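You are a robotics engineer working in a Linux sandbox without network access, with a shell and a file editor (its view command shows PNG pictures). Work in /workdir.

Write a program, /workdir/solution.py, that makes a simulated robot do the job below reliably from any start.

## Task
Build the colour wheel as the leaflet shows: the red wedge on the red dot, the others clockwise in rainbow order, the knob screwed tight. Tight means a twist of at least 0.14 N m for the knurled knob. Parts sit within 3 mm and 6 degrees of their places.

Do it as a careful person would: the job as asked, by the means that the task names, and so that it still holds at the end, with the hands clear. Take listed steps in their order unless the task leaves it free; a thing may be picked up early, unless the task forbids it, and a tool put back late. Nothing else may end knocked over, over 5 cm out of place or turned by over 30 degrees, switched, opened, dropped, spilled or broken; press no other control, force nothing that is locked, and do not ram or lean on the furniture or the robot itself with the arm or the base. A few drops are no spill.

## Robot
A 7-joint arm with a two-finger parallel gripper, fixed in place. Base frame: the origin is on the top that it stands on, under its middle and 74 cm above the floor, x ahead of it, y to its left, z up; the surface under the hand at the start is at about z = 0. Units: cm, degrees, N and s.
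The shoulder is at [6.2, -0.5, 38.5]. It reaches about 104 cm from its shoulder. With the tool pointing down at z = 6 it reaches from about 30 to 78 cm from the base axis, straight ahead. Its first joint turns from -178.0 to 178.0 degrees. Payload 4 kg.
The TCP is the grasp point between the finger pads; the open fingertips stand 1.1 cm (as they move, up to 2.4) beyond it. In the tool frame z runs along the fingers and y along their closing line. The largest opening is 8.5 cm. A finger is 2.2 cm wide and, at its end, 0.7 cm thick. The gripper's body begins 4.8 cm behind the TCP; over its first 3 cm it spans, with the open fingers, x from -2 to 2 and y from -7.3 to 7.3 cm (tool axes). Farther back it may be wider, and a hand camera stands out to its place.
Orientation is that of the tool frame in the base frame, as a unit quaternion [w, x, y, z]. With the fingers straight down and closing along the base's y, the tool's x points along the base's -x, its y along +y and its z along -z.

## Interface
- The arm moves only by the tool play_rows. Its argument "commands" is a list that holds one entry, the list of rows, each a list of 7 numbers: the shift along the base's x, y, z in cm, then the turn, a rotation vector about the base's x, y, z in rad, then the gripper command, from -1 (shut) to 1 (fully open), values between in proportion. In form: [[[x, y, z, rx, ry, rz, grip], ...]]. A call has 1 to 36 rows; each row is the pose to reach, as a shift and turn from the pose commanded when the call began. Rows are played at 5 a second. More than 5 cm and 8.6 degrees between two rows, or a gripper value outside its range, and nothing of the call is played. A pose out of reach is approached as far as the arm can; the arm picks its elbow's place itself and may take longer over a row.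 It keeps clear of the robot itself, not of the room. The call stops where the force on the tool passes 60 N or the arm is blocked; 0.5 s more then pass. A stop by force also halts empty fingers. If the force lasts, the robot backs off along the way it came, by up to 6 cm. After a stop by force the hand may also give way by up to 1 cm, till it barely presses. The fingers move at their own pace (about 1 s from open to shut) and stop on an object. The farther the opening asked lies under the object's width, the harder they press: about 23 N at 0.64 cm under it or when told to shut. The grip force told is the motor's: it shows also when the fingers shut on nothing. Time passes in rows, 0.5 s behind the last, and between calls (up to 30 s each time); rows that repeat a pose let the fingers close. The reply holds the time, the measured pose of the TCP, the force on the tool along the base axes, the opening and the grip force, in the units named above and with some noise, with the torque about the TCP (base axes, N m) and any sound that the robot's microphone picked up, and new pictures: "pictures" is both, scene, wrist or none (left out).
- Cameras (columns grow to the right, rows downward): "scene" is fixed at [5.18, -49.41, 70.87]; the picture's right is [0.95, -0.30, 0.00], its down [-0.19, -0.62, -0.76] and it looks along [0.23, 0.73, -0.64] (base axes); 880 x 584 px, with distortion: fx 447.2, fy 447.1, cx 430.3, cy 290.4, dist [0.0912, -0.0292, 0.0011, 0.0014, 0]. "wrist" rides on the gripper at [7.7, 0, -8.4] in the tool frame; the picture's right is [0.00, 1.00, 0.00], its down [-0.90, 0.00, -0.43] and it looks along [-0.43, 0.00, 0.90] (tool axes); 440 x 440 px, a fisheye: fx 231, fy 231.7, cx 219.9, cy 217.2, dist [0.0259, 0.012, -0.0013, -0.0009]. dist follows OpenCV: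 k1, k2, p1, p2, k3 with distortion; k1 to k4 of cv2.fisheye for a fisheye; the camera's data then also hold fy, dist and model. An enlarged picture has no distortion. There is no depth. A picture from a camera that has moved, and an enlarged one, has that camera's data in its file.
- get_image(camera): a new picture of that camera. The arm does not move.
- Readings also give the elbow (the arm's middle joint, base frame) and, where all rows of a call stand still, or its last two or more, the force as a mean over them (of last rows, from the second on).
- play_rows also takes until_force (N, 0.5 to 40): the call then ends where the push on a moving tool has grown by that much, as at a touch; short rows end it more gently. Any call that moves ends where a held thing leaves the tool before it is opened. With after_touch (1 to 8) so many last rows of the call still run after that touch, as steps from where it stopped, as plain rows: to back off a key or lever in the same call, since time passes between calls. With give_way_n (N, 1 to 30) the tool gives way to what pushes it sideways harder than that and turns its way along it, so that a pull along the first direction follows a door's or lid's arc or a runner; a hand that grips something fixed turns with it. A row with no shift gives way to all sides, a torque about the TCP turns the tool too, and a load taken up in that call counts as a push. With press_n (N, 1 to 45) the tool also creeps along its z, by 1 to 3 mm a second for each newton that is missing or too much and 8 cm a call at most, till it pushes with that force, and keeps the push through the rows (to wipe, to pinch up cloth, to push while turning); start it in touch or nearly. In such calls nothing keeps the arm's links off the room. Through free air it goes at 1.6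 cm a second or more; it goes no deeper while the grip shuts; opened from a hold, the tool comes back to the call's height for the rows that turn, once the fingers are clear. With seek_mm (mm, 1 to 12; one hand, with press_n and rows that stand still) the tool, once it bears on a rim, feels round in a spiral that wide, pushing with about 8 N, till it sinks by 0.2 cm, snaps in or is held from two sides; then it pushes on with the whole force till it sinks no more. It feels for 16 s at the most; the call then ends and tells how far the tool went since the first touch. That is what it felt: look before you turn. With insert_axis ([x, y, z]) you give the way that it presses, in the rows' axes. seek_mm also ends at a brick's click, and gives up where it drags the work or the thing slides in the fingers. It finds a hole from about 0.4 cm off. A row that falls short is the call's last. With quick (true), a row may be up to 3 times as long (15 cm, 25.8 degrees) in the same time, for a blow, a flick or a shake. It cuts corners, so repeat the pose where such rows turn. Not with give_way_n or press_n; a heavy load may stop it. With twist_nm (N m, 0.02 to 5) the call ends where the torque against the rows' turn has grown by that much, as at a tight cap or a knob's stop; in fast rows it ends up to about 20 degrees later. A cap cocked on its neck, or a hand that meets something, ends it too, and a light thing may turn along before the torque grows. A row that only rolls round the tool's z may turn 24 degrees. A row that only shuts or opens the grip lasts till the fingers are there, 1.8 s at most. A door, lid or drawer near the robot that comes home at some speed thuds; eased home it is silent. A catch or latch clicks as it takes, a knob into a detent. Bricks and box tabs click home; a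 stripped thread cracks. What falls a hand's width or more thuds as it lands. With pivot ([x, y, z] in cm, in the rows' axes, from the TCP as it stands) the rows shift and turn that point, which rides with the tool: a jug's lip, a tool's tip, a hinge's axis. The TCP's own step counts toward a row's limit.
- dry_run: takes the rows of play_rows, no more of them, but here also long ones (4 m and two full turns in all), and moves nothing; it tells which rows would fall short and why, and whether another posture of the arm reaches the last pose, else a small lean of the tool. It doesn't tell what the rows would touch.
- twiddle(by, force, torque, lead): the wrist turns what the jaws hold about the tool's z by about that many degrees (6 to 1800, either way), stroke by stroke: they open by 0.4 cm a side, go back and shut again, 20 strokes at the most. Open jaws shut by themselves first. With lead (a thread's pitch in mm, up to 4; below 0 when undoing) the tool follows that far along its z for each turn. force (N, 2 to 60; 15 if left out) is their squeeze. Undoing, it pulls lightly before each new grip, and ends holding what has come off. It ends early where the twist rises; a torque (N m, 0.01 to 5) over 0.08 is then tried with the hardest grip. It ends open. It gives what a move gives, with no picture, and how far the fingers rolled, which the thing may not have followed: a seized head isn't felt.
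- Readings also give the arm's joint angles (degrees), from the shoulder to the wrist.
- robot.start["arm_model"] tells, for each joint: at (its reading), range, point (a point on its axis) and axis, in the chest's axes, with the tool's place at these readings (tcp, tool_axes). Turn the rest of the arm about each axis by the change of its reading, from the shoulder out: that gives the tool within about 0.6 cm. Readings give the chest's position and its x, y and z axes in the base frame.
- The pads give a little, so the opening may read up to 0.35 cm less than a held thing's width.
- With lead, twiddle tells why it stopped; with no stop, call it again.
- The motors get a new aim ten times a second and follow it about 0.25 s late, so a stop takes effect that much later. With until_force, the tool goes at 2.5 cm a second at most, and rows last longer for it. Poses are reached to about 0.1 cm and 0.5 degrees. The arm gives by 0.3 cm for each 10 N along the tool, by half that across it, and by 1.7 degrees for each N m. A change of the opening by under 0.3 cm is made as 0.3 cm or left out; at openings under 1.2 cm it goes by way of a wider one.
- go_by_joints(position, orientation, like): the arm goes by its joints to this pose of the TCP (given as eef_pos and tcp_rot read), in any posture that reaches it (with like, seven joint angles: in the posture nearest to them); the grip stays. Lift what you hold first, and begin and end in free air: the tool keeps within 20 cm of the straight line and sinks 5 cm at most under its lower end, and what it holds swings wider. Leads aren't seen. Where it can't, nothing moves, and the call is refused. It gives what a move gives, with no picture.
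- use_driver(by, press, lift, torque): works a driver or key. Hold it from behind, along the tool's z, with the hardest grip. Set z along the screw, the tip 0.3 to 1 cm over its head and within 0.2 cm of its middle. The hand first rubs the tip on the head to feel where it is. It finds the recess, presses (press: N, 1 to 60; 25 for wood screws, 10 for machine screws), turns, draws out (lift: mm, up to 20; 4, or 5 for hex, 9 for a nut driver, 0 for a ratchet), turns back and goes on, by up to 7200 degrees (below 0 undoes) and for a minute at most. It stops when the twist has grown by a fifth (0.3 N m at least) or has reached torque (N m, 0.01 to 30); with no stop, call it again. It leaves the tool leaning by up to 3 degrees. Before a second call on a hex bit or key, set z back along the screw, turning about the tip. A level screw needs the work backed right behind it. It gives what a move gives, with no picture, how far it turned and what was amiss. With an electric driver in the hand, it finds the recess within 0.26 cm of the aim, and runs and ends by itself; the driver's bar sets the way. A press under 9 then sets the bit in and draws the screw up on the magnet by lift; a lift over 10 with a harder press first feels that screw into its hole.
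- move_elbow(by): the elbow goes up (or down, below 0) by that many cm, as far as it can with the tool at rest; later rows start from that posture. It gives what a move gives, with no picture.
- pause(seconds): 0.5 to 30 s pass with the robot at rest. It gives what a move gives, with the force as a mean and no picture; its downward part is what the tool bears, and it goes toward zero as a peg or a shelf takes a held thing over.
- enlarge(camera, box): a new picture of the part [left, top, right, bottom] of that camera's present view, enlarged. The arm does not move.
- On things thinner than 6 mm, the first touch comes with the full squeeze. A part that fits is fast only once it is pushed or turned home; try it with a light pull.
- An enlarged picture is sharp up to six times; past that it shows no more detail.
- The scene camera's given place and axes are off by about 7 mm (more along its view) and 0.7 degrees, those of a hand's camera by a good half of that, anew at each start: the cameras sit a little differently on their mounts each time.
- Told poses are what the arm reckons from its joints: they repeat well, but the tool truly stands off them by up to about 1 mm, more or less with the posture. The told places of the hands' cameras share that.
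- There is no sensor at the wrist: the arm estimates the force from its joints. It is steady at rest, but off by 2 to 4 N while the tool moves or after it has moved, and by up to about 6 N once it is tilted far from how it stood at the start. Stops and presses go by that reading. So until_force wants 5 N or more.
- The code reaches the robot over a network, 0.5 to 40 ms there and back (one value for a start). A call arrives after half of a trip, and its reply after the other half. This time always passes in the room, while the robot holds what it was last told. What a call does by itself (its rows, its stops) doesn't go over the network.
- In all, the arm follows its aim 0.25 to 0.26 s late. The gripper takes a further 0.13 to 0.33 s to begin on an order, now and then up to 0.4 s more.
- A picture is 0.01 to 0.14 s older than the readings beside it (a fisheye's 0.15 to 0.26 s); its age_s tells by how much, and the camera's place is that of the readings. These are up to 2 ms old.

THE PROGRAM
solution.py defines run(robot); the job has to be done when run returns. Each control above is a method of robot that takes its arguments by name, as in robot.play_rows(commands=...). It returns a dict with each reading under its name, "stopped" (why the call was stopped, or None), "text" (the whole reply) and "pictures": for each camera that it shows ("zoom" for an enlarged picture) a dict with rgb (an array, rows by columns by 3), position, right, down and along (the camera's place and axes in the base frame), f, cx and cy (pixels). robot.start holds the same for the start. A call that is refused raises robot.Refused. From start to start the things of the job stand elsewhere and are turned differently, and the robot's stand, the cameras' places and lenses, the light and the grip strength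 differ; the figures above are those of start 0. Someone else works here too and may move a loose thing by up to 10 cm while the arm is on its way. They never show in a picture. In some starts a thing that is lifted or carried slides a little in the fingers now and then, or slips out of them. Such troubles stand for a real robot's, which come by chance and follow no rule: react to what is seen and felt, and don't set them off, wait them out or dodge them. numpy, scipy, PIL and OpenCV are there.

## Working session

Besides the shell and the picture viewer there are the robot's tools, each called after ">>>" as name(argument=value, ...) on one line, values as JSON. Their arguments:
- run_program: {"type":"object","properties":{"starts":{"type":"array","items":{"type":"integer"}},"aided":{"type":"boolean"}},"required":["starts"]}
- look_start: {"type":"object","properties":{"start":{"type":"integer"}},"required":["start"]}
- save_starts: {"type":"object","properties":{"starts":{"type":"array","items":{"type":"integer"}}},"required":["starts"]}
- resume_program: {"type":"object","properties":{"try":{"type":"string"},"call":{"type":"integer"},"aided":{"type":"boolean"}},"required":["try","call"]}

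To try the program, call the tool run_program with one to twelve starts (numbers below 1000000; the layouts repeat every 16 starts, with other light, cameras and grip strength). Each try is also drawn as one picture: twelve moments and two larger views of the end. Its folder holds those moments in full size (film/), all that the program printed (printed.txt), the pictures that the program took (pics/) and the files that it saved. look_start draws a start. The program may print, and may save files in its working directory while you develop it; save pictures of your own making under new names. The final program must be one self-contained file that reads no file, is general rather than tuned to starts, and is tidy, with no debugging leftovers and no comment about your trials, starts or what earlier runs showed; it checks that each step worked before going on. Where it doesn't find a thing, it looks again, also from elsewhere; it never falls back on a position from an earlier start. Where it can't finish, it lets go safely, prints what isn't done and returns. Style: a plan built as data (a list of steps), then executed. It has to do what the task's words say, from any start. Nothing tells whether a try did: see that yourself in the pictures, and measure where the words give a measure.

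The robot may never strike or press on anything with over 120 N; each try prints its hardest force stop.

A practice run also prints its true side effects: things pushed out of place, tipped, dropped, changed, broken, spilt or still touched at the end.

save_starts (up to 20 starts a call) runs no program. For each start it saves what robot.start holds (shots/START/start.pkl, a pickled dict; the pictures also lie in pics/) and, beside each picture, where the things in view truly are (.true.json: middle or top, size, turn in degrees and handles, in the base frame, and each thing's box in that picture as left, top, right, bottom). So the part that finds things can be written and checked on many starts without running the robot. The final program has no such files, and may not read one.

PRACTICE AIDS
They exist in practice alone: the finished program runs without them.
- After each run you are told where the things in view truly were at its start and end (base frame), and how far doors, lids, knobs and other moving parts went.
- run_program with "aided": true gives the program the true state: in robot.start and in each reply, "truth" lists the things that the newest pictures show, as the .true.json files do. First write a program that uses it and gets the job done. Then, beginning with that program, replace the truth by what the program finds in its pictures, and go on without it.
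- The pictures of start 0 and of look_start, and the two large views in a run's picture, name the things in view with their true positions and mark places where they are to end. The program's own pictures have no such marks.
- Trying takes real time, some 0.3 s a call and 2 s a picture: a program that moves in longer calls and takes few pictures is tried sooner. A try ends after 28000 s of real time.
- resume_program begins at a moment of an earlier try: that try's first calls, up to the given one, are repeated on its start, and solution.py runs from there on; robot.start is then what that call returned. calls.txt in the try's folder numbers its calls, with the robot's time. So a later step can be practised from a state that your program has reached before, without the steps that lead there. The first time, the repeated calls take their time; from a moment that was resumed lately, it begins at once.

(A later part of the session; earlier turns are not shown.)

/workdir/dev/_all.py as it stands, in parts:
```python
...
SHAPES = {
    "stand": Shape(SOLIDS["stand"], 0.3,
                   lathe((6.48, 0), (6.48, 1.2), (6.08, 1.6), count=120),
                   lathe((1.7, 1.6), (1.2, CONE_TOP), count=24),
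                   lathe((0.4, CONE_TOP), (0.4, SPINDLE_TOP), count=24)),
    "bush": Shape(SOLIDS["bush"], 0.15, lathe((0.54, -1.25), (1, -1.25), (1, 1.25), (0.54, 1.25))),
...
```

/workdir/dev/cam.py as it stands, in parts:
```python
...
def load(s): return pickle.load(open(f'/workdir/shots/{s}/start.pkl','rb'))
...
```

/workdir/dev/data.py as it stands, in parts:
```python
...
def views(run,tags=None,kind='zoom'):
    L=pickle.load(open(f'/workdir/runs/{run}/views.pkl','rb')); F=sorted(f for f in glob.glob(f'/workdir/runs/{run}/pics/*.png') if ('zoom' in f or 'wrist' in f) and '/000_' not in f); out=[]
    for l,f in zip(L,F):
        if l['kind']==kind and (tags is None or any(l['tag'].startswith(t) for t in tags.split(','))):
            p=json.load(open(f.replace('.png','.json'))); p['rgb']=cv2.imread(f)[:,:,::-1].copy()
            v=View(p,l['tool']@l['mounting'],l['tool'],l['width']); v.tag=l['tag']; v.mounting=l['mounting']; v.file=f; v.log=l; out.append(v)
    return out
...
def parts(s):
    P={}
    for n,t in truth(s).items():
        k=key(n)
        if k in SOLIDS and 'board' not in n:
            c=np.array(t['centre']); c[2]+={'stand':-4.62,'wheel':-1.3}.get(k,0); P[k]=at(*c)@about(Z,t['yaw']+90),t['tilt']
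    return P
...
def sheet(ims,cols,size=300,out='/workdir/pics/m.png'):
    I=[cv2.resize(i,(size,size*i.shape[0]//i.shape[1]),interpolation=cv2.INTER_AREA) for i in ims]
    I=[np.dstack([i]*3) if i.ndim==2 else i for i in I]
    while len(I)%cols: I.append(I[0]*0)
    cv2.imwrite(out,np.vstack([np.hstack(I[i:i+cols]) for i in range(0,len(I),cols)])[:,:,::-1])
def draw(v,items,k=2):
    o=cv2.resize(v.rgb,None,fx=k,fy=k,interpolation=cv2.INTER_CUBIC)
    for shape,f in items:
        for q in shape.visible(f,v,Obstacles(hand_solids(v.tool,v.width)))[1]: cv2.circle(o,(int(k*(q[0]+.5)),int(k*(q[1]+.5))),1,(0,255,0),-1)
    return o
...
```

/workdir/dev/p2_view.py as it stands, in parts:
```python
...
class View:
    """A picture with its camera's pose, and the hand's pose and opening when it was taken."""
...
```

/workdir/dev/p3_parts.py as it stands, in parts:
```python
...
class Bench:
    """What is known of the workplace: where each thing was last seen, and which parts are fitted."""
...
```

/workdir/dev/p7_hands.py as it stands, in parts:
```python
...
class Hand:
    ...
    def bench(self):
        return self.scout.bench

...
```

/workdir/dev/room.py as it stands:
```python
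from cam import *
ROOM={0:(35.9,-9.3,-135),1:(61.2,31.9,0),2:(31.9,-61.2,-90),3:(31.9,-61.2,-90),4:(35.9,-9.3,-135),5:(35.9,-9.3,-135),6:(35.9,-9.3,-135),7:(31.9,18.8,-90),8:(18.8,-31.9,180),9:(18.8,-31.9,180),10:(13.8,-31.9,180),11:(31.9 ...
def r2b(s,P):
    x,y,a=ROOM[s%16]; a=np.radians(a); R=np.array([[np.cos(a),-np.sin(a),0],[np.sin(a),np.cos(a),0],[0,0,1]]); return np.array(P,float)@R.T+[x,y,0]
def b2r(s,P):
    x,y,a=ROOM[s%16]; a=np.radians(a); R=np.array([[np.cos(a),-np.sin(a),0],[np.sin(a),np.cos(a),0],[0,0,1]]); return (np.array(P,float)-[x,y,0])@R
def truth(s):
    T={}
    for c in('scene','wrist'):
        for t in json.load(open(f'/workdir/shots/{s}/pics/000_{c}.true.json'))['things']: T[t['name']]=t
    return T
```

```bash
cd /workdir/runs/016_start14; cut -c1-230 trace.txt | head -150
```

```text
     0  STEP find the boards #1
     0  =find_bench 0.50 [31. 20.  0.] t0.0 y-90.0 
     0  STEP find the stand #3
     0  overlook #3 [28.  46.   2.2]
     4   ['stopped', 'text', '1.05 times; it has an f, cx and cy of its own', 'truth', 'pictures']
    17  =identify stand v[3] m0.25 [34.18 45.    0.07] t0.1 y0.0 err[ 0.17 -0.21  0.12] T0 dy0.0 
    17  =identify stand v[4] m0.29 [33.83 44.91  0.02] t0.0 y0.0 err[-0.17 -0.29  0.07] T0 dy0.0 
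    17  =identify stand v[5] m0.31 [33.6  45.13  0.03] t0.0 y0.0 err[-0.4  -0.07  0.08] T0 dy0.0 
    17  =refine m0.69 [-0.04 -0.24  0.31] [0.47 0.09 0.13] 
    27  =identify stand v[6] m0.64 [33.89 45.24  0.05] t0.1 y0.0 err[-0.11  0.04  0.1 ] T0 dy0.0 
    27  =identify stand v[7] m0.63 [33.95 45.27  0.05] t0.1 y0.0 err[-0.05  0.08  0.1 ] T0 dy0.0 
    27  =identify stand v[8] m0.65 [33.96 45.19  0.04] t0.1 y0.0 err[-0.04 -0.01  0.09] T0 dy0.0 
    27  =refine m0.64 [ 0.04 -0.06  0.  ] [-0.05 -0.1   0.1 ] 
    27  STEP find the wedges #19
    27  overlook #19 [31.  21.   2.2]
    36  =locate_prop wedge board m0.57 
    36  =locate_prop tub m0.64 
    36  =identify red v[9, 10] m0.61 [36.47 11.15  2.24] t1.2 y7.4 err[-0.03 -0.15  0.04] T0 dy-0.6 
    36  =identify orange v[9, 10] m0.55 [29.69 29.55  2.05] t3.3 y-88.5 err[ 0.09  0.05 -0.15] T0 dy0.5 
    36  =identify yellow v[9, 10] m0.59 [43.51 20.8   2.02] t1.7 y163.9 err[ 0.21 -0.1  -0.18] T0 dy-0.1 
    36  =identify green v[9, 10] m0.54 [21.64 23.13  2.43] t1.9 y-103.1 err[0.04 0.03 0.23] T0 dy-0.1 
    36  =identify teal v[9, 10] m0.60 [36.66 26.24  1.89] t1.2 y9.5 err[ 0.16 -0.06 -0.31] T0 dy-0.5 
    36  =identify blue v[9, 10] m0.61 [27.42 11.25  2.34] t4.6 y-10.7 err[-0.08 -0.05  0.14] T0 dy-1.7 
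    36  =identify purple v[9, 10] m0.59 [31.95 18.71  2.29] t3.1 y2.2 err[ 0.05 -0.09  0.09] T0 dy-0.8 
    36  STEP find the wheel, bush and knob #23
    36  overlook #23 [28.16 70.75  2.2 ]
    54  =locate_prop wheel board m0.53 
    54  =identify wheel v[11, 12] m0.59 [31.53 73.05  1.12] t0.2 y-84.5 err[ 0.03 -0.05 -0.08] T0 dy0.5 
    54  =identify wheel v[11, 12] m0.10 [47.29 78.71 -0.13] t0.7 y4.5 err[15.79  5.6  -1.33] T0 dy89.5 
    54  =identify wheel v[11, 12] m0.05 [31.55 52.06  0.53] t7.8 y48.4 err[ -0.12 -21.01  -0.68] T0 dy133.4 
    54  =identify bush v[11, 12] m0.60 [17.56 79.53  1.02] t1.6 y-3.9 err[-0.04  0.13 -0.28] T0 dy0.0 
    54  =identify knob v[11, 12] m0.68 [19.48 64.43  2.04] t2.2 y-0.3 err[-0.02  0.03 -0.16] T0 dy0.0 
    54  =identify knob v[11, 12] m0.33 [37.61 77.76  2.81] t33.0 y-7.9 err[18.11 13.36  0.61] T0 dy0.0 
    54  =identify knob v[11, 12] m0.74 [47.8  61.77  2.05] t48.1 y-0.0 err[28.3  -2.63 -0.15] T0 dy0.0 
    54  STEP put the bush on the spindle #27
    54  examine #27 bush [17.56 79.53  1.25]
    75   =identify bush v[13, 14] m0.75 [17.61 79.37  1.39] t0.1 y0.9 err[ 0.01 -0.03  0.09] T0 dy0.0 
    75  =choose_grasp bush goals12 z4.3 c2.1+0.5 w2.0 o3.8 pitch21 roll0 tilt21 q[ 78.  70.   0.  37. -12.  55.  34.] 
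    75  pick #31 bush
    80   track #34 bush
    80    =search v[15] m0.69 d[ 0.04 -0.02  0.01] r[-0.09 -0.   -3.12] 
    80   =track [17.65 79.35  1.26] t0.1 y-2.2 err[ 0.05 -0.05 -0.04] T0 dy0.0 
    96  =pick w2.02 
   104  track #45 stand
   104   =search v[16] m0.80 d[-0.03  0.    0.05] r[ 0.01 -0.    0.  ] 
   104  =track [33.92 45.23  0.05] t0.0 y0.0 err[-0.08  0.03  0.1 ] T0 dy0.0 
   104  regard_held #45 
   104   =refine steady m0.76 d[-0.    0.   -0.04] r[0.  0.5 0. ] 
   104   =search v[17] m0.53 d[-0.53 -0.14 -0.01] r[-5.65 21.73  0.  ] 
   104  =regard_held [33.95 45.23 13.13] t0.4 y-90.1 err[-0.05  0.03  0.03] T0 dy0.0 
   104  sink #46 
   121   #55 play_rows {'until_force': 6} -> stopped in row 32: the force on the tool changed by as much as was asked; the commanded pose now lies on the row's line, as far along as the tool got | p [33.29 45.03  5.99] F [-0.7, -1
   121  =sink True short[-0.01 -0.04 -0.04] 
   127  seen_in_seat #59 bush
   127   =search v[18] m0.88 d[-0.13 -0.01  0.03] r[-0.49  6.81 -0.45] 
   127  =seen_in_seat False err[-0.08  0.03  0.05] T0 dy0.0 
   127  recover #59 
   127  STEP put the bush on the spindle #59
   127  examine #59 stand [33.92 45.23  0.05]
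   134   =identify stand v[19, 20] m0.66 [33.95 45.18  0.03] t0.0 y-0.0 err[-0.04 -0.02  0.08] T0 dy0.0 
   134  seen_in_seat #63 bush
   134   =search v[19, 20] m0.79 d[ 0.01  0.   -0.  ] r[-0.62 -0.03  0.47] 
   134  =seen_in_seat True err[-0.05 -0.02 -0.  ] T0 dy0.0 
   134  STEP put the wheel on the spindle #63
   134  examine #63 wheel [31.53 73.05  1.2 ]
   142   =identify wheel v[21, 22] m0.75 [31.49 73.15  1.26] t0.1 y-84.6 err[-0.01  0.05  0.06] T0 dy0.4 
   142  =choose_grasp wheel goals12 z5.5 c2.4+1.1 w2.1 o3.9 pitch14 roll0 tilt14 q[ 65.  69.   0.  36. -11.  66.  49.] 
   142  pick #67 wheel
   148   track #70 wheel
   148    =search v[23] m0.74 d[ 0.03 -0.1   0.03] r[ 0.08 -0.13  0.02] 
   148   =track [31.52 73.05  1.23] t0.2 y-84.5 err[ 0.02 -0.05  0.03] T0 dy0.5 
   164  =pick w2.02 
   171  track #81 stand
   171   =search v[24] m0.61 d[ 0.09  0.04 -0.  ] r[0.03 0.   0.  ] 
   171  =track [34.05 45.22 -0.  ] t0.0 y-0.0 err[0.05 0.02 0.05] T0 dy0.0 
   174  regard_held #82 
   174   =refine steady m0.75 d[ 0.01 -0.02 -0.02] r[ 0.21 -0.17  0.43] 
   174   =search v[25] m0.43 d[-0.08 -0.26 -0.73] r[ 0.04  0.4  -0.32] 
   174  =regard_held [33.92 45.21 11.84] t0.3 y-120.2 err[0.02 0.01 0.04] T0 dy-0.2 
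   174  sink #83 
   189   #92 play_rows {'until_force': 6} -> stopped in row 19: the force on the tool changed by as much as was asked; the commanded pose now lies on the row's line, as far along as the tool got | p [33.83 44.61  9.62] F [-0.3, -0
   189  =sink True short[-0.06 -0.03  0.02] 
   194  seen_in_seat #96 wheel
   194   =search v[26] m0.73 d[-0.05 -0.03  0.  ] r[-0.11  0.16 33.86] 
   194   =identify wheel v[26] m0.72 [34.   45.18  5.55] t0.2 y-120.4 err[-0.   -0.02  0.05] T0 dy0.6 
   194  =seen_in_seat True err[0.05 0.02 0.05] T0 dy121.0 
   194  STEP put the red wedge in its pocket #96
   194  examine #96 red [36.47 11.15  2.2 ]
   201   =identify red v[27, 28] m0.69 [36.45 11.22  2.33] t0.2 y8.0 err[-0.05 -0.08  0.13] T0 dy0.0 
   201  =choose_grasp red goals1 z7.0 c0.7+3.7 w4.3 o6.1 pitch7 roll0 tilt7 q[ 51.  34.  30. 126. -21.  27. -88.] 
   201  pick #100 red
   208   track #103 red
   208    =search v[29] m0.74 d[-0.01  0.12  0.08] r[0.13 0.13 0.08] 
   208   =track [36.44 11.34  2.28] t0.2 y8.1 err[-0.06  0.04  0.08] T0 dy0.1 
   222  =pick w4.28 
   232  track #112 wheel
   232   =search v[30] m0.72 d[ 0.02 -0.01  0.01] r[ 0.09 -0.16 -0.1 ] 
   232  =track [34.01 45.17  5.57] t0.0 y-120.6 err[ 0.01 -0.03  0.07] T0 dy0.4 
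   232  regard_held #112 
   232   =refine steady m0.67 d[ 0.02  0.   -0.03] r[0.09 0.01 0.06] 
   232   =search v[31] m0.68 d[-0.02  0.01  0.03] r[-0.12  0.13 -0.09] 
   232  =regard_held [31.35 40.74 12.78] t0.2 y-120.8 err[ 0.05 -0.06 -0.02] T0 dy-0.8 
   232  sink #113 
   246   #122 play_rows {'until_force': 6} -> stopped in row 5: the force on the tool changed by as much as was asked; the commanded pose now lies on the row's line, as far along as the tool got | p [31.59 40.63  9.1 ] F [-1.9, 0.
   246  =sink True short[-0.04  0.03 -0.03] 
   251  track #126 wheel
   251   =search v[32] m0.74 d[0.01 0.   0.  ] r[ 0.08 -0.03 -0.01] 
   251  =track [34.02 45.18  5.57] t0.1 y-120.6 err[ 0.02 -0.02  0.07] T0 dy0.4 
   251  seen_in_seat #126 red
   251   =search v[32] m0.66 d[-0.05  0.02  0.05] r[-0.46  0.28 -0.18] 
   251  =seen_in_seat True err[ 0.1  -0.06  0.06] T0 dy0.4 
   251  STEP put the orange wedge in its pocket #126
   251  examine #126 orange [29.69 29.55  2.2 ]
   257   =identify orange v[33, 34] m0.64 [29.61 29.32  2.3 ] t0.2 y-88.7 err[ 0.01 -0.18  0.1 ] T0 dy0.3 
   257  =choose_grasp orange goals1 z7.0 c0.7+0.9 w4.3 o6.1 pitch7 roll0 tilt7 q[ 47.  35.   0. 114.  -9.  36. -38.] 
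   257  pick #130 orange
   265   track #133 orange
   265    =search v[35] m0.57 d[-0.03  0.14  0.07] r[ 0.13  0.18 -0.05] 
   265   =track [29.58 29.47  2.27] t0.2 y-88.8 err[-0.02 -0.03  0.07] T0 dy0.2 
   275   #139 play_rows {'until_force': 7} -> stopped in row 11: the force on the tool changed by as much as was asked; the commanded pose now lies on the row's line, as far along as the tool got | p [29.94 29.61  5.04] F [0.4, -0
   279   !! the fingers met something at the orange
   279  recover #140 
   279  STEP put the orange wedge in its pocket #140
   279  examine #140 wheel [34.02 45.18  5.57]
   286   =identify wheel v[36, 37] m0.67 [33.96 45.21  5.52] t0.1 y-120.5 err[-0.05  0.01  0.02] T0 dy0.5 
   286  seen_in_seat #145 orange
   286   =search v[36, 37] m0.45 d[ 0.12  0.16 -0.65] r[-2.75  1.24  0.15] 
   286  =seen_in_seat False err[ 0.66 19.28  4.71] T0 dy-78.9 
   286  overlook #145 [29.58 29.47  2.2 ]
   293  =identify orange v[38, 39] m0.54 [28.21 25.2   2.23] t3.3 y-93.7 err[ 0.01 -0.    0.03] T0 dy-0.7 
   293  =identify yellow v[38, 39] m0.48 [43.38 20.73  2.09] t3.3 y162.5 err[ 0.08 -0.17 -0.11] T0 dy-1.5 
   293  =identify green v[38, 39] m0.58 [21.59 23.08  2.36] t0.7 y-103.5 err[-0.01 -0.02  0.16] T0 dy-0.5 
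   293  =identify teal v[38, 39] m0.51 [36.44 26.24  2.45] t3.3 y10.1 err[-0.06 -0.06  0.25] T0 dy0.1 
   293  =identify blue v[38, 39] m0.60 [27.42 11.21  2.29] t5.1 y-10.0 err[-0.08 -0.09  0.09] T0 dy-1.0 
   293  =identify purple v[38, 39] m0.57 [31.95 18.82  2.52] t3.4 y3.0 err[0.05 0.02 0.32] T0 dy0.0 
   293  examine #149 orange [28.21 25.2   2.2 ]
   308   =identify orange v[40, 41] m0.66 [28.14 25.2   2.23] t0.2 y-92.8 err[-0.06 -0.    0.03] T0 dy0.2 
   308  =choose_grasp orange goals1 z6.9 c0.7+1.0 w4.3 o6.1 pitch7 roll0 tilt7 q[ 42.  33.   0. 120.  -9.  32. -37.] 
   308  pick #153 orange
   315   track #156 orange
   315    =search v[42] m0.58 d[0.07 0.05 0.05] r[ 0.26  0.03 -0.13] 
   315   =track [28.22 25.25  2.25] t0.3 y-92.9 err[0.02 0.05 0.05] T0 dy0.1 
   331  =pick w4.28 
   336  track #166 wheel
   336   =search v[43] m0.72 d[0.04 0.02 0.03] r[ 0.09 -0.05 -0.07] 
   336  =track [33.99 45.23  5.54] t0.1 y-120.5 err[-0.01  0.02  0.04] T0 dy0.5 
   336  regard_held #166 
   336   =refine steady m0.76 d[-0.02 -0.   -0.07] r[-0.08 -0.01  0.02] 
   336   =search v[44] m0.26 d[-0.12  0.51 -0.79] r[46.18  6.03 -3.75] 
   336  =regard_held [28.85 44.5  12.83] t0.2 y-171.7 err[ 0.05 -0.    0.13] T0 dy0.3 
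```

View /workdir/runs/016_start14/film.png

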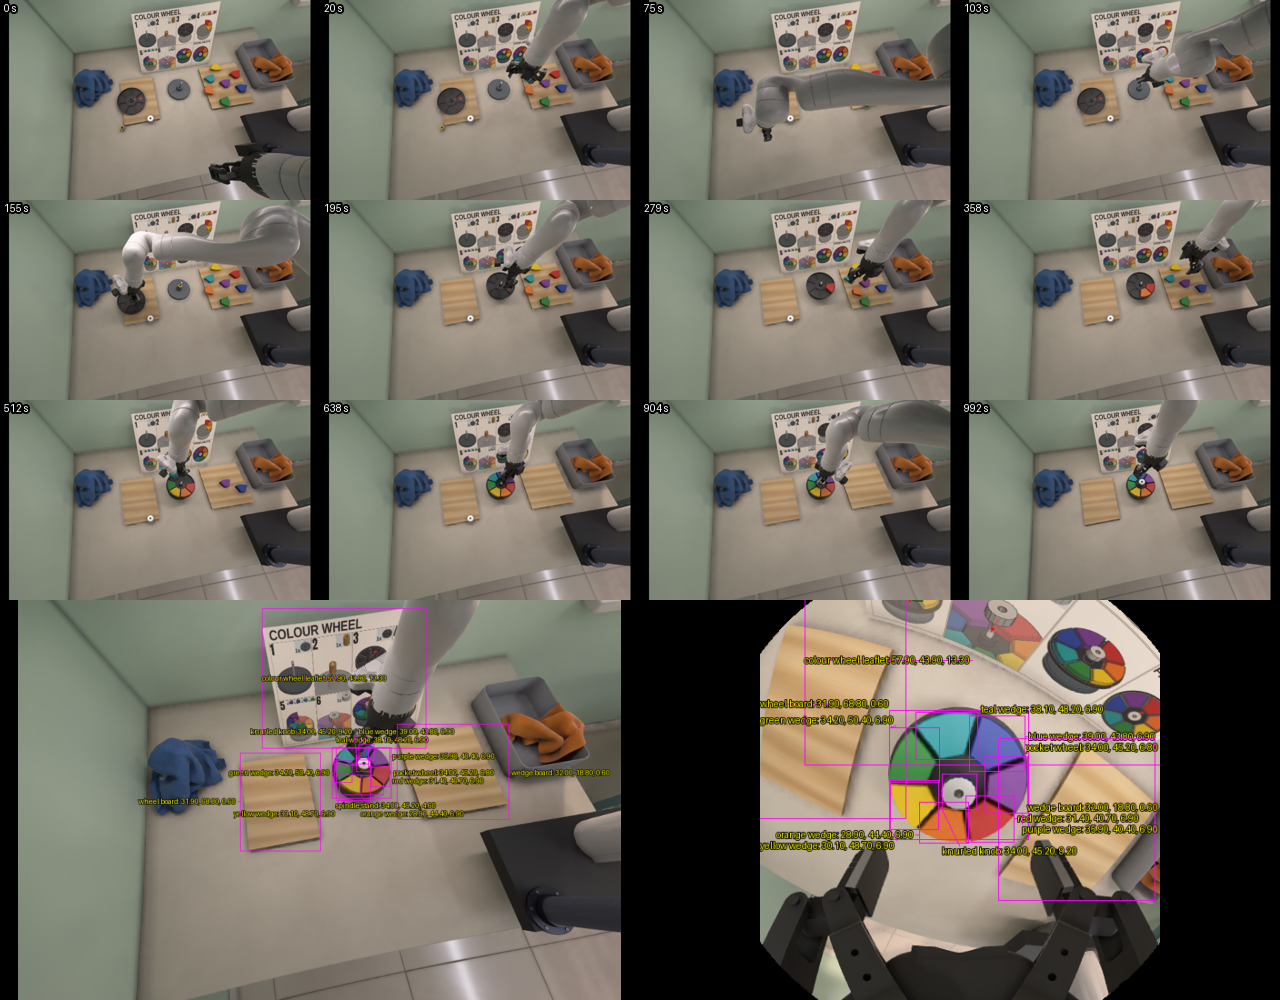

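```bash
cd /workdir/runs/016_start14; cut -c1-200 trace.txt | sed -n '150,$p' | grep -v -e 'track #' -e 'sink #' -e 'regard_held #' -e 'seen_in_seat #' -e 'until_force.: 6' | awk 'NR<45 || /STEP check/{p=1} NR>=45 && !/STEP check/ && !q{p=0} /STEP check/{q=1} p||q' | cut -c1-190
```

```text
   336  =regard_held [28.85 44.5  12.83] t0.2 y-171.7 err[ 0.05 -0.    0.13] T0 dy0.3 
   350  =sink True short[ 0.02  0.06 -0.01] 
   355   =search v[45] m0.73 d[0.05 0.   0.06] r[ 1.13 -1.23 -0.32] 
   355  =track [34.04 45.23  5.6 ] t1.8 y-120.8 err[0.01 0.   0.1 ] T2 dy0.2 
   355   =search v[45] m0.70 d[ 0.01 -0.07  0.08] r[0.43 0.14 0.2 ] 
   355  =seen_in_seat True err[0.01 0.01 0.07] T2 dy-0.3 
   355  STEP put the yellow wedge in its pocket #180
   355  examine #180 yellow [43.38 20.73  2.2 ]
   363   =identify yellow v[46, 47] m0.66 [43.33 20.86  2.27] t0.2 y164.2 err[ 0.03 -0.04  0.07] T0 dy0.2 
   363  =choose_grasp yellow goals1 z7.0 c5.1+1.1 w5.33 o7.1 pitch28 roll0 tilt28 q[ 59.  40.   0. 115.  46.  40.  40.] 
   363  pick #184 yellow
   373    =search v[48] m0.75 d[0.02 0.04 0.08] r[-0.28  0.1  -0.17] 
   373   =track [43.35 20.89  2.28] t0.3 y164.0 err[ 0.05 -0.01  0.08] T0 dy-0.0 
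   389  =pick w5.33 
   393   =search v[49] m0.70 d[-0.06 -0.03 -0.07] r[ 0.09  0.02 -0.09] 
   393  =track [33.98 45.2   5.53] t1.8 y-120.9 err[-0.05 -0.03  0.03] T2 dy0.1 
   393   =refine steady m0.68 d[ 0.03 -0.02 -0.05] r[0.08 0.29 0.09] 
   393   =search v[50] m0.68 d[-0.04  0.05  0.03] r[ 0.32  0.12 -0.01] 
   393  =regard_held [30.23 48.81 12.86] t1.7 y136.2 err[-0.07  0.01  0.06] T2 dy0.2 
   406  =sink True short[-0.03  0.06  0.1 ] 
   411   =search v[51] m0.71 d[0.03 0.   0.08] r[-0.89 -0.66  0.28] 
   411  =track [34.01 45.2   5.61] t2.0 y-120.6 err[-0.04 -0.01  0.11] T2 dy0.4 
   411   =search v[51] m0.82 d[-0.03  0.03  0.02] r[-0.1  -0.1  -0.31] 
   411  =seen_in_seat True err[0.03 0.03 0.1 ] T2 dy0.5 
   411  STEP put the green wedge in its pocket #211
   411  examine #211 green [21.59 23.08  2.2 ]
   422   =identify green v[52, 53] m0.65 [21.63 23.15  2.31] t0.1 y-103.3 err[0.03 0.05 0.11] T0 dy-0.3 
   422  =choose_grasp green goals1 z7.1 c1.4+2.4 w4.3 o6.1 pitch14 roll0 tilt14 q[ 39.  32.   0. 128. -21.  31. -32.] 
   422  pick #216 green
   436    =search v[54] m0.53 d[-0.01  0.01  0.06] r[ 0.07 -0.2   0.1 ] 
   436   =track [21.63 23.16  2.26] t0.2 y-103.2 err[0.03 0.06 0.06] T0 dy-0.2 
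   451  =pick w4.28 
   460   =search v[55] m0.72 d[0.   0.04 0.03] r[ 0.05 -0.14  0.22] 
   460  =track [34.01 45.24  5.64] t2.1 y-120.4 err[-0.04  0.03  0.14] T2 dy0.6 
   460   =refine steady m0.73 d[-0.03 -0.   -0.05] r[-0.37 -0.43  0.08] 
   460   =search v[56] m0.72 d[ 0.   -0.01  0.07] r[ 0.4  -0.38  0.07] 
   460  =regard_held [34.41 50.33 12.93] t2.5 y85.1 err[0.01 0.03 0.03] T3 dy0.1 
   473  =sink True short[-0.03 -0.01 -0.07] 
   479   =search v[57] m0.74 d[ 0.   -0.04 -0.03] r[-0.77  0.2  -0.23] 
   479  =track [34.01 45.19  5.61] t1.9 y-120.6 err[-0.03  0.    0.11] T2 dy0.4 
   479   =search v[57] m0.72 d[-0.07  0.02  0.04] r[ 0.16 -0.18  0.1 ] 
   479  =seen_in_seat True err[0.01 0.03 0.09] T2 dy0.1 
   479  STEP put the teal wedge in its pocket #244
   479  examine #244 teal [36.44 26.24  2.2 ]
   646  STEP check the wedges #336
   646  examine #336 wheel [33.97 45.24  5.58]
   651   =identify wheel v[76, 77] m0.32 [33.96 45.28  5.59] t0.2 y-119.2 err[-0.04  0.08  0.09] T0 dy-0.2 
   651   =search v[76, 77] m0.73 d[-0.05  0.08  0.14] r[ 0.29  0.17 -0.17] 
   651  =seen_in_seat True err[ 0.05 -0.02  0.08] T0 dy-0.2 
   651   =search v[76, 77] m0.70 d[0.08 0.   0.1 ] r[ 0.18  0.   -0.39] 
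   651  =seen_in_seat True err[-0.02  0.03  0.07] T0 dy0.4 
   651   =search v[76, 77] m0.64 d[0.   0.   0.09] r[-0.04  0.3  -0.38] 
   651  =seen_in_seat True err[0.03 0.02 0.08] T0 dy-0.0 
   651   =search v[76, 77] m0.68 d[-0.05 -0.    0.04] r[ 0.19  0.27 -0.21] 
   651  =seen_in_seat True err[0.07 0.02 0.09] T0 dy0.6 
   651   =search v[76, 77] m0.72 d[-0.04  0.02  0.07] r[ 0.13 -0.35 -0.29] 
   651  =seen_in_seat True err[0.07 0.04 0.1 ] T0 dy0.1 
   651   =search v[76, 77] m0.73 d[0.03 0.03 0.08] r[0.23 0.32 0.  ] 
   651  =seen_in_seat True err[-0.1   0.03  0.1 ] T0 dy-0.3 
   651   =search v[76, 77] m0.69 d[-0.04  0.04  0.11] r[ 0.26  0.39 -0.39] 
   651  =seen_in_seat True err[0.01 0.01 0.09] T0 dy0.3 
   651  STEP put the knob on the spindle #340
   651  examine #340 knob [47.8  61.77  2.05]
   663   =identify knob v[78, 79] m0.38 [46.9  60.36  2.98] t49.5 y0.1 err[27.4  -4.04  0.78] T0 dy0.0 
   663   =identify knob v[78, 79] m0.56 [47.04 60.27  3.14] t129.7 y179.9 err[27.54 -4.13  0.94] T0 dy0.0 
   663  =choose_grasp knob goals12 z9.9 none 
   663  =choose_grasp knob goals12 z1.0 none 
   663  =choose_grasp knob goals12 z1.6 none 
   663  recover #344 
   663  STEP put the knob on the spindle #344
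   663  examine #344 wheel [33.96 45.28  5.59]
   671   =identify wheel v[80, 81] m0.20 [34.39 45.39  5.92] t0.3 y-120.8 err[0.39 0.2  0.42] T0 dy-1.8 
   671  overlook #348 [33.96 45.28  2.2 ]
   683  examine #352 wheel [33.86 45.18  6.75]
   686   =identify wheel v[84, 85] m0.34 [34.  45.3  5.6] t0.4 y-119.4 err[0.  0.1 0.1] T0 dy-0.4 
   686   =search v[84, 85] m0.12 d[-0.04 -0.   -0.7 ] r[-13.21   0.56  -0.24] 
   686  =seen_in_seat False err[ 14.52 -19.08   7.75] T0 dy0.0 
   686  overlook #356 [47.04 60.27  2.2 ]
   698  =identify knob v[86, 87] m0.00 [33.34 45.07  3.  ] t0.0 y0.0 err[ 13.84 -19.33   0.8 ] T0 dy0.0 
   698  =identify knob v[86, 87] m0.30 [30.55 57.83  1.99] t63.9 y0.2 err[11.05 -6.57 -0.21] T0 dy0.0 
   698  =identify knob v[86, 87] m0.12 [43.14 44.26  2.51] t87.6 y25.8 err[ 23.64 -20.14   0.31] T0 dy0.0 
   698  examine #360 knob [30.55 57.83  1.99]
   708   =identify knob v[88, 89] m0.25 [31.44 58.54  2.71] t102.0 y0.0 err[11.94 -5.86  0.51] T0 dy0.0 
   708   =identify knob v[88, 89] m0.24 [30.96 59.64  0.72] t102.0 y4.9 err[11.46 -4.76 -1.48] T0 dy0.0 
   708  overlook #364 [30.55 57.83  2.2 ]
   715  examine #368 knob [19.05 64.73  2.2 ]
   723   =identify knob v[92, 93] m0.63 [19.46 64.42  2.25] t0.3 y-0.9 err[-0.04  0.02  0.05] T0 dy0.0 
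   723  =choose_grasp knob goals12 z9.9 c0.0+0.8 w3.2 o5.0 pitch0 roll0 tilt0 q[ 78.  62.   0.  52.   0.  66. -94.] 
   723  pick #372 knob
   730    =search v[94] m0.52 d[-0.05  0.01 -0.  ] r[-0.09 -0.05  3.1 ] 
   730   =track [19.41 64.42  2.2 ] t0.1 y2.2 err[-0.09  0.02 -0.  ] T0 dy0.0 
   746  =pick w3.13 
   748   =search v[95] m0.69 d[-0.05 -0.12  0.  ] r[ 0.15 -0.06  0.06] 
   748  =track [33.95 45.18  5.6 ] t0.3 y-119.3 err[-0.05 -0.02  0.1 ] T0 dy-0.3 
   748   =refine steady m0.67 d[-0.   -0.   -0.02] r[-0.31 -0.02  0.  ] 
   748   =search v[96] m0.70 d[ 0.02 -0.01  0.05] r[-0.34  0.3  -0.29] 
   748  =regard_held [34.01 45.29 12.85] t0.4 y-29.4 err[0.01 0.09 0.05] T1 dy0.0 
   760  =sink True short[-0.04  0.06  0.  ] 
   765   =search v[97] m0.70 d[0.   0.01 0.08] r[-0.13 -0.45  0.17] 
   765  =seen_in_seat True err[-0.03 -0.02  0.05] T0 dy0.0 
   765  STEP screw the knob tight #399
   768   =search v[98] m0.84 d[-0.01  0.03 -0.05] r[-0.03 -0.01  0.13] 
   768  =track [33.94 45.21  5.55] t0.3 y-119.2 err[-0.05  0.01  0.05] T0 dy-0.2 
   842  #410 twiddle {'lead': 1.25, 'by': 1100, 'force': 15, 'torque': 0.12} ->  | p [33.96 45.14 11.7 ] F [-1.0, 0.5, 0.2] w 4.75  {'fingers rolled': 830.0}
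   904  #411 twiddle {'lead': 1.25, 'by': 1100, 'force': 15, 'torque': 0.12} ->  | p [33.97 45.18 11.45] F [1.3, -2.1, -1.0] w 4.75  {'fingers rolled': 720.0}
   971  #412 twiddle {'lead': 1.25, 'by': 1100, 'force': 15, 'torque': 0.12} -> the twist at the wrist rose to the torque asked for | p [33.93 45.14 11.32] F [-0.8, -0.3, -1.4] w 4.79  {'fin
   985  #413 twiddle {'lead': 1.25, 'by': 40, 'force': 40, 'torque': 0.22} -> the twist at the wrist rose to the torque asked for | p [33.9  45.12 11.31] F [2.0, -1.5, -0.5] w 4.72  {'finger
   988   =search v[99] m0.74 d[-0.01 -0.06  0.13] r[ 0.39 -0.45 -0.22] 
   988  =seen_in_seat True err[-0.04  0.01  0.7 ] T0 dy0.0 
   988  STEP take the hand away #416
   992  real 538 cpu 88
```

```bash
cd /workdir/dev; cat > h.py <<'E'
from data import *
def log(run):
    d=glob.glob(f'/workdir/runs/{run}*/views.pkl')[0]; out=[]
    for i,l in enumerate(pickle.load(open(d,'rb'))):
        p=dict(l['pic']); p['rgb']=cv2.imdecode(l['jpg'],1); v=View(p,l['tool']@l['mounting'],l['tool'],l['width']); v.l=l; v.no=i; v.tag=l['tag']
        if l['parts'] is not None:
            b=Bench(l['frame']); b.parts=dict(l['parts']); b.fitted=list(l['fitted']); b.props=dict(l['props']); v.bench=b
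        out.append(v)
    return out
def show(V,nos,cols=4,size=400,items=None):
    O=[]
    for n in nos:
        o=draw(V[n],items(V[n]) if items else []); cv2.putText(o,f'{n} {V[n].tag}',(8,36),0,1.3,(255,255,0),3); O.append(o)
    sheet(O,cols,size)
if __name__=='__main__':
    V=log(sys.argv[1]); nos=[int(a) for a in sys.argv[2].split(',')]; name=sys.argv[3] if len(sys.argv)>3 else None
    show(V,nos,min(4,len(nos)),items=name and (lambda v:[(SHAPES[name],v.bench.parts[name])]))
E
python3 h.py 016_start14 11,12,78,79,17,25,44,96
```

```text
(no output)
```

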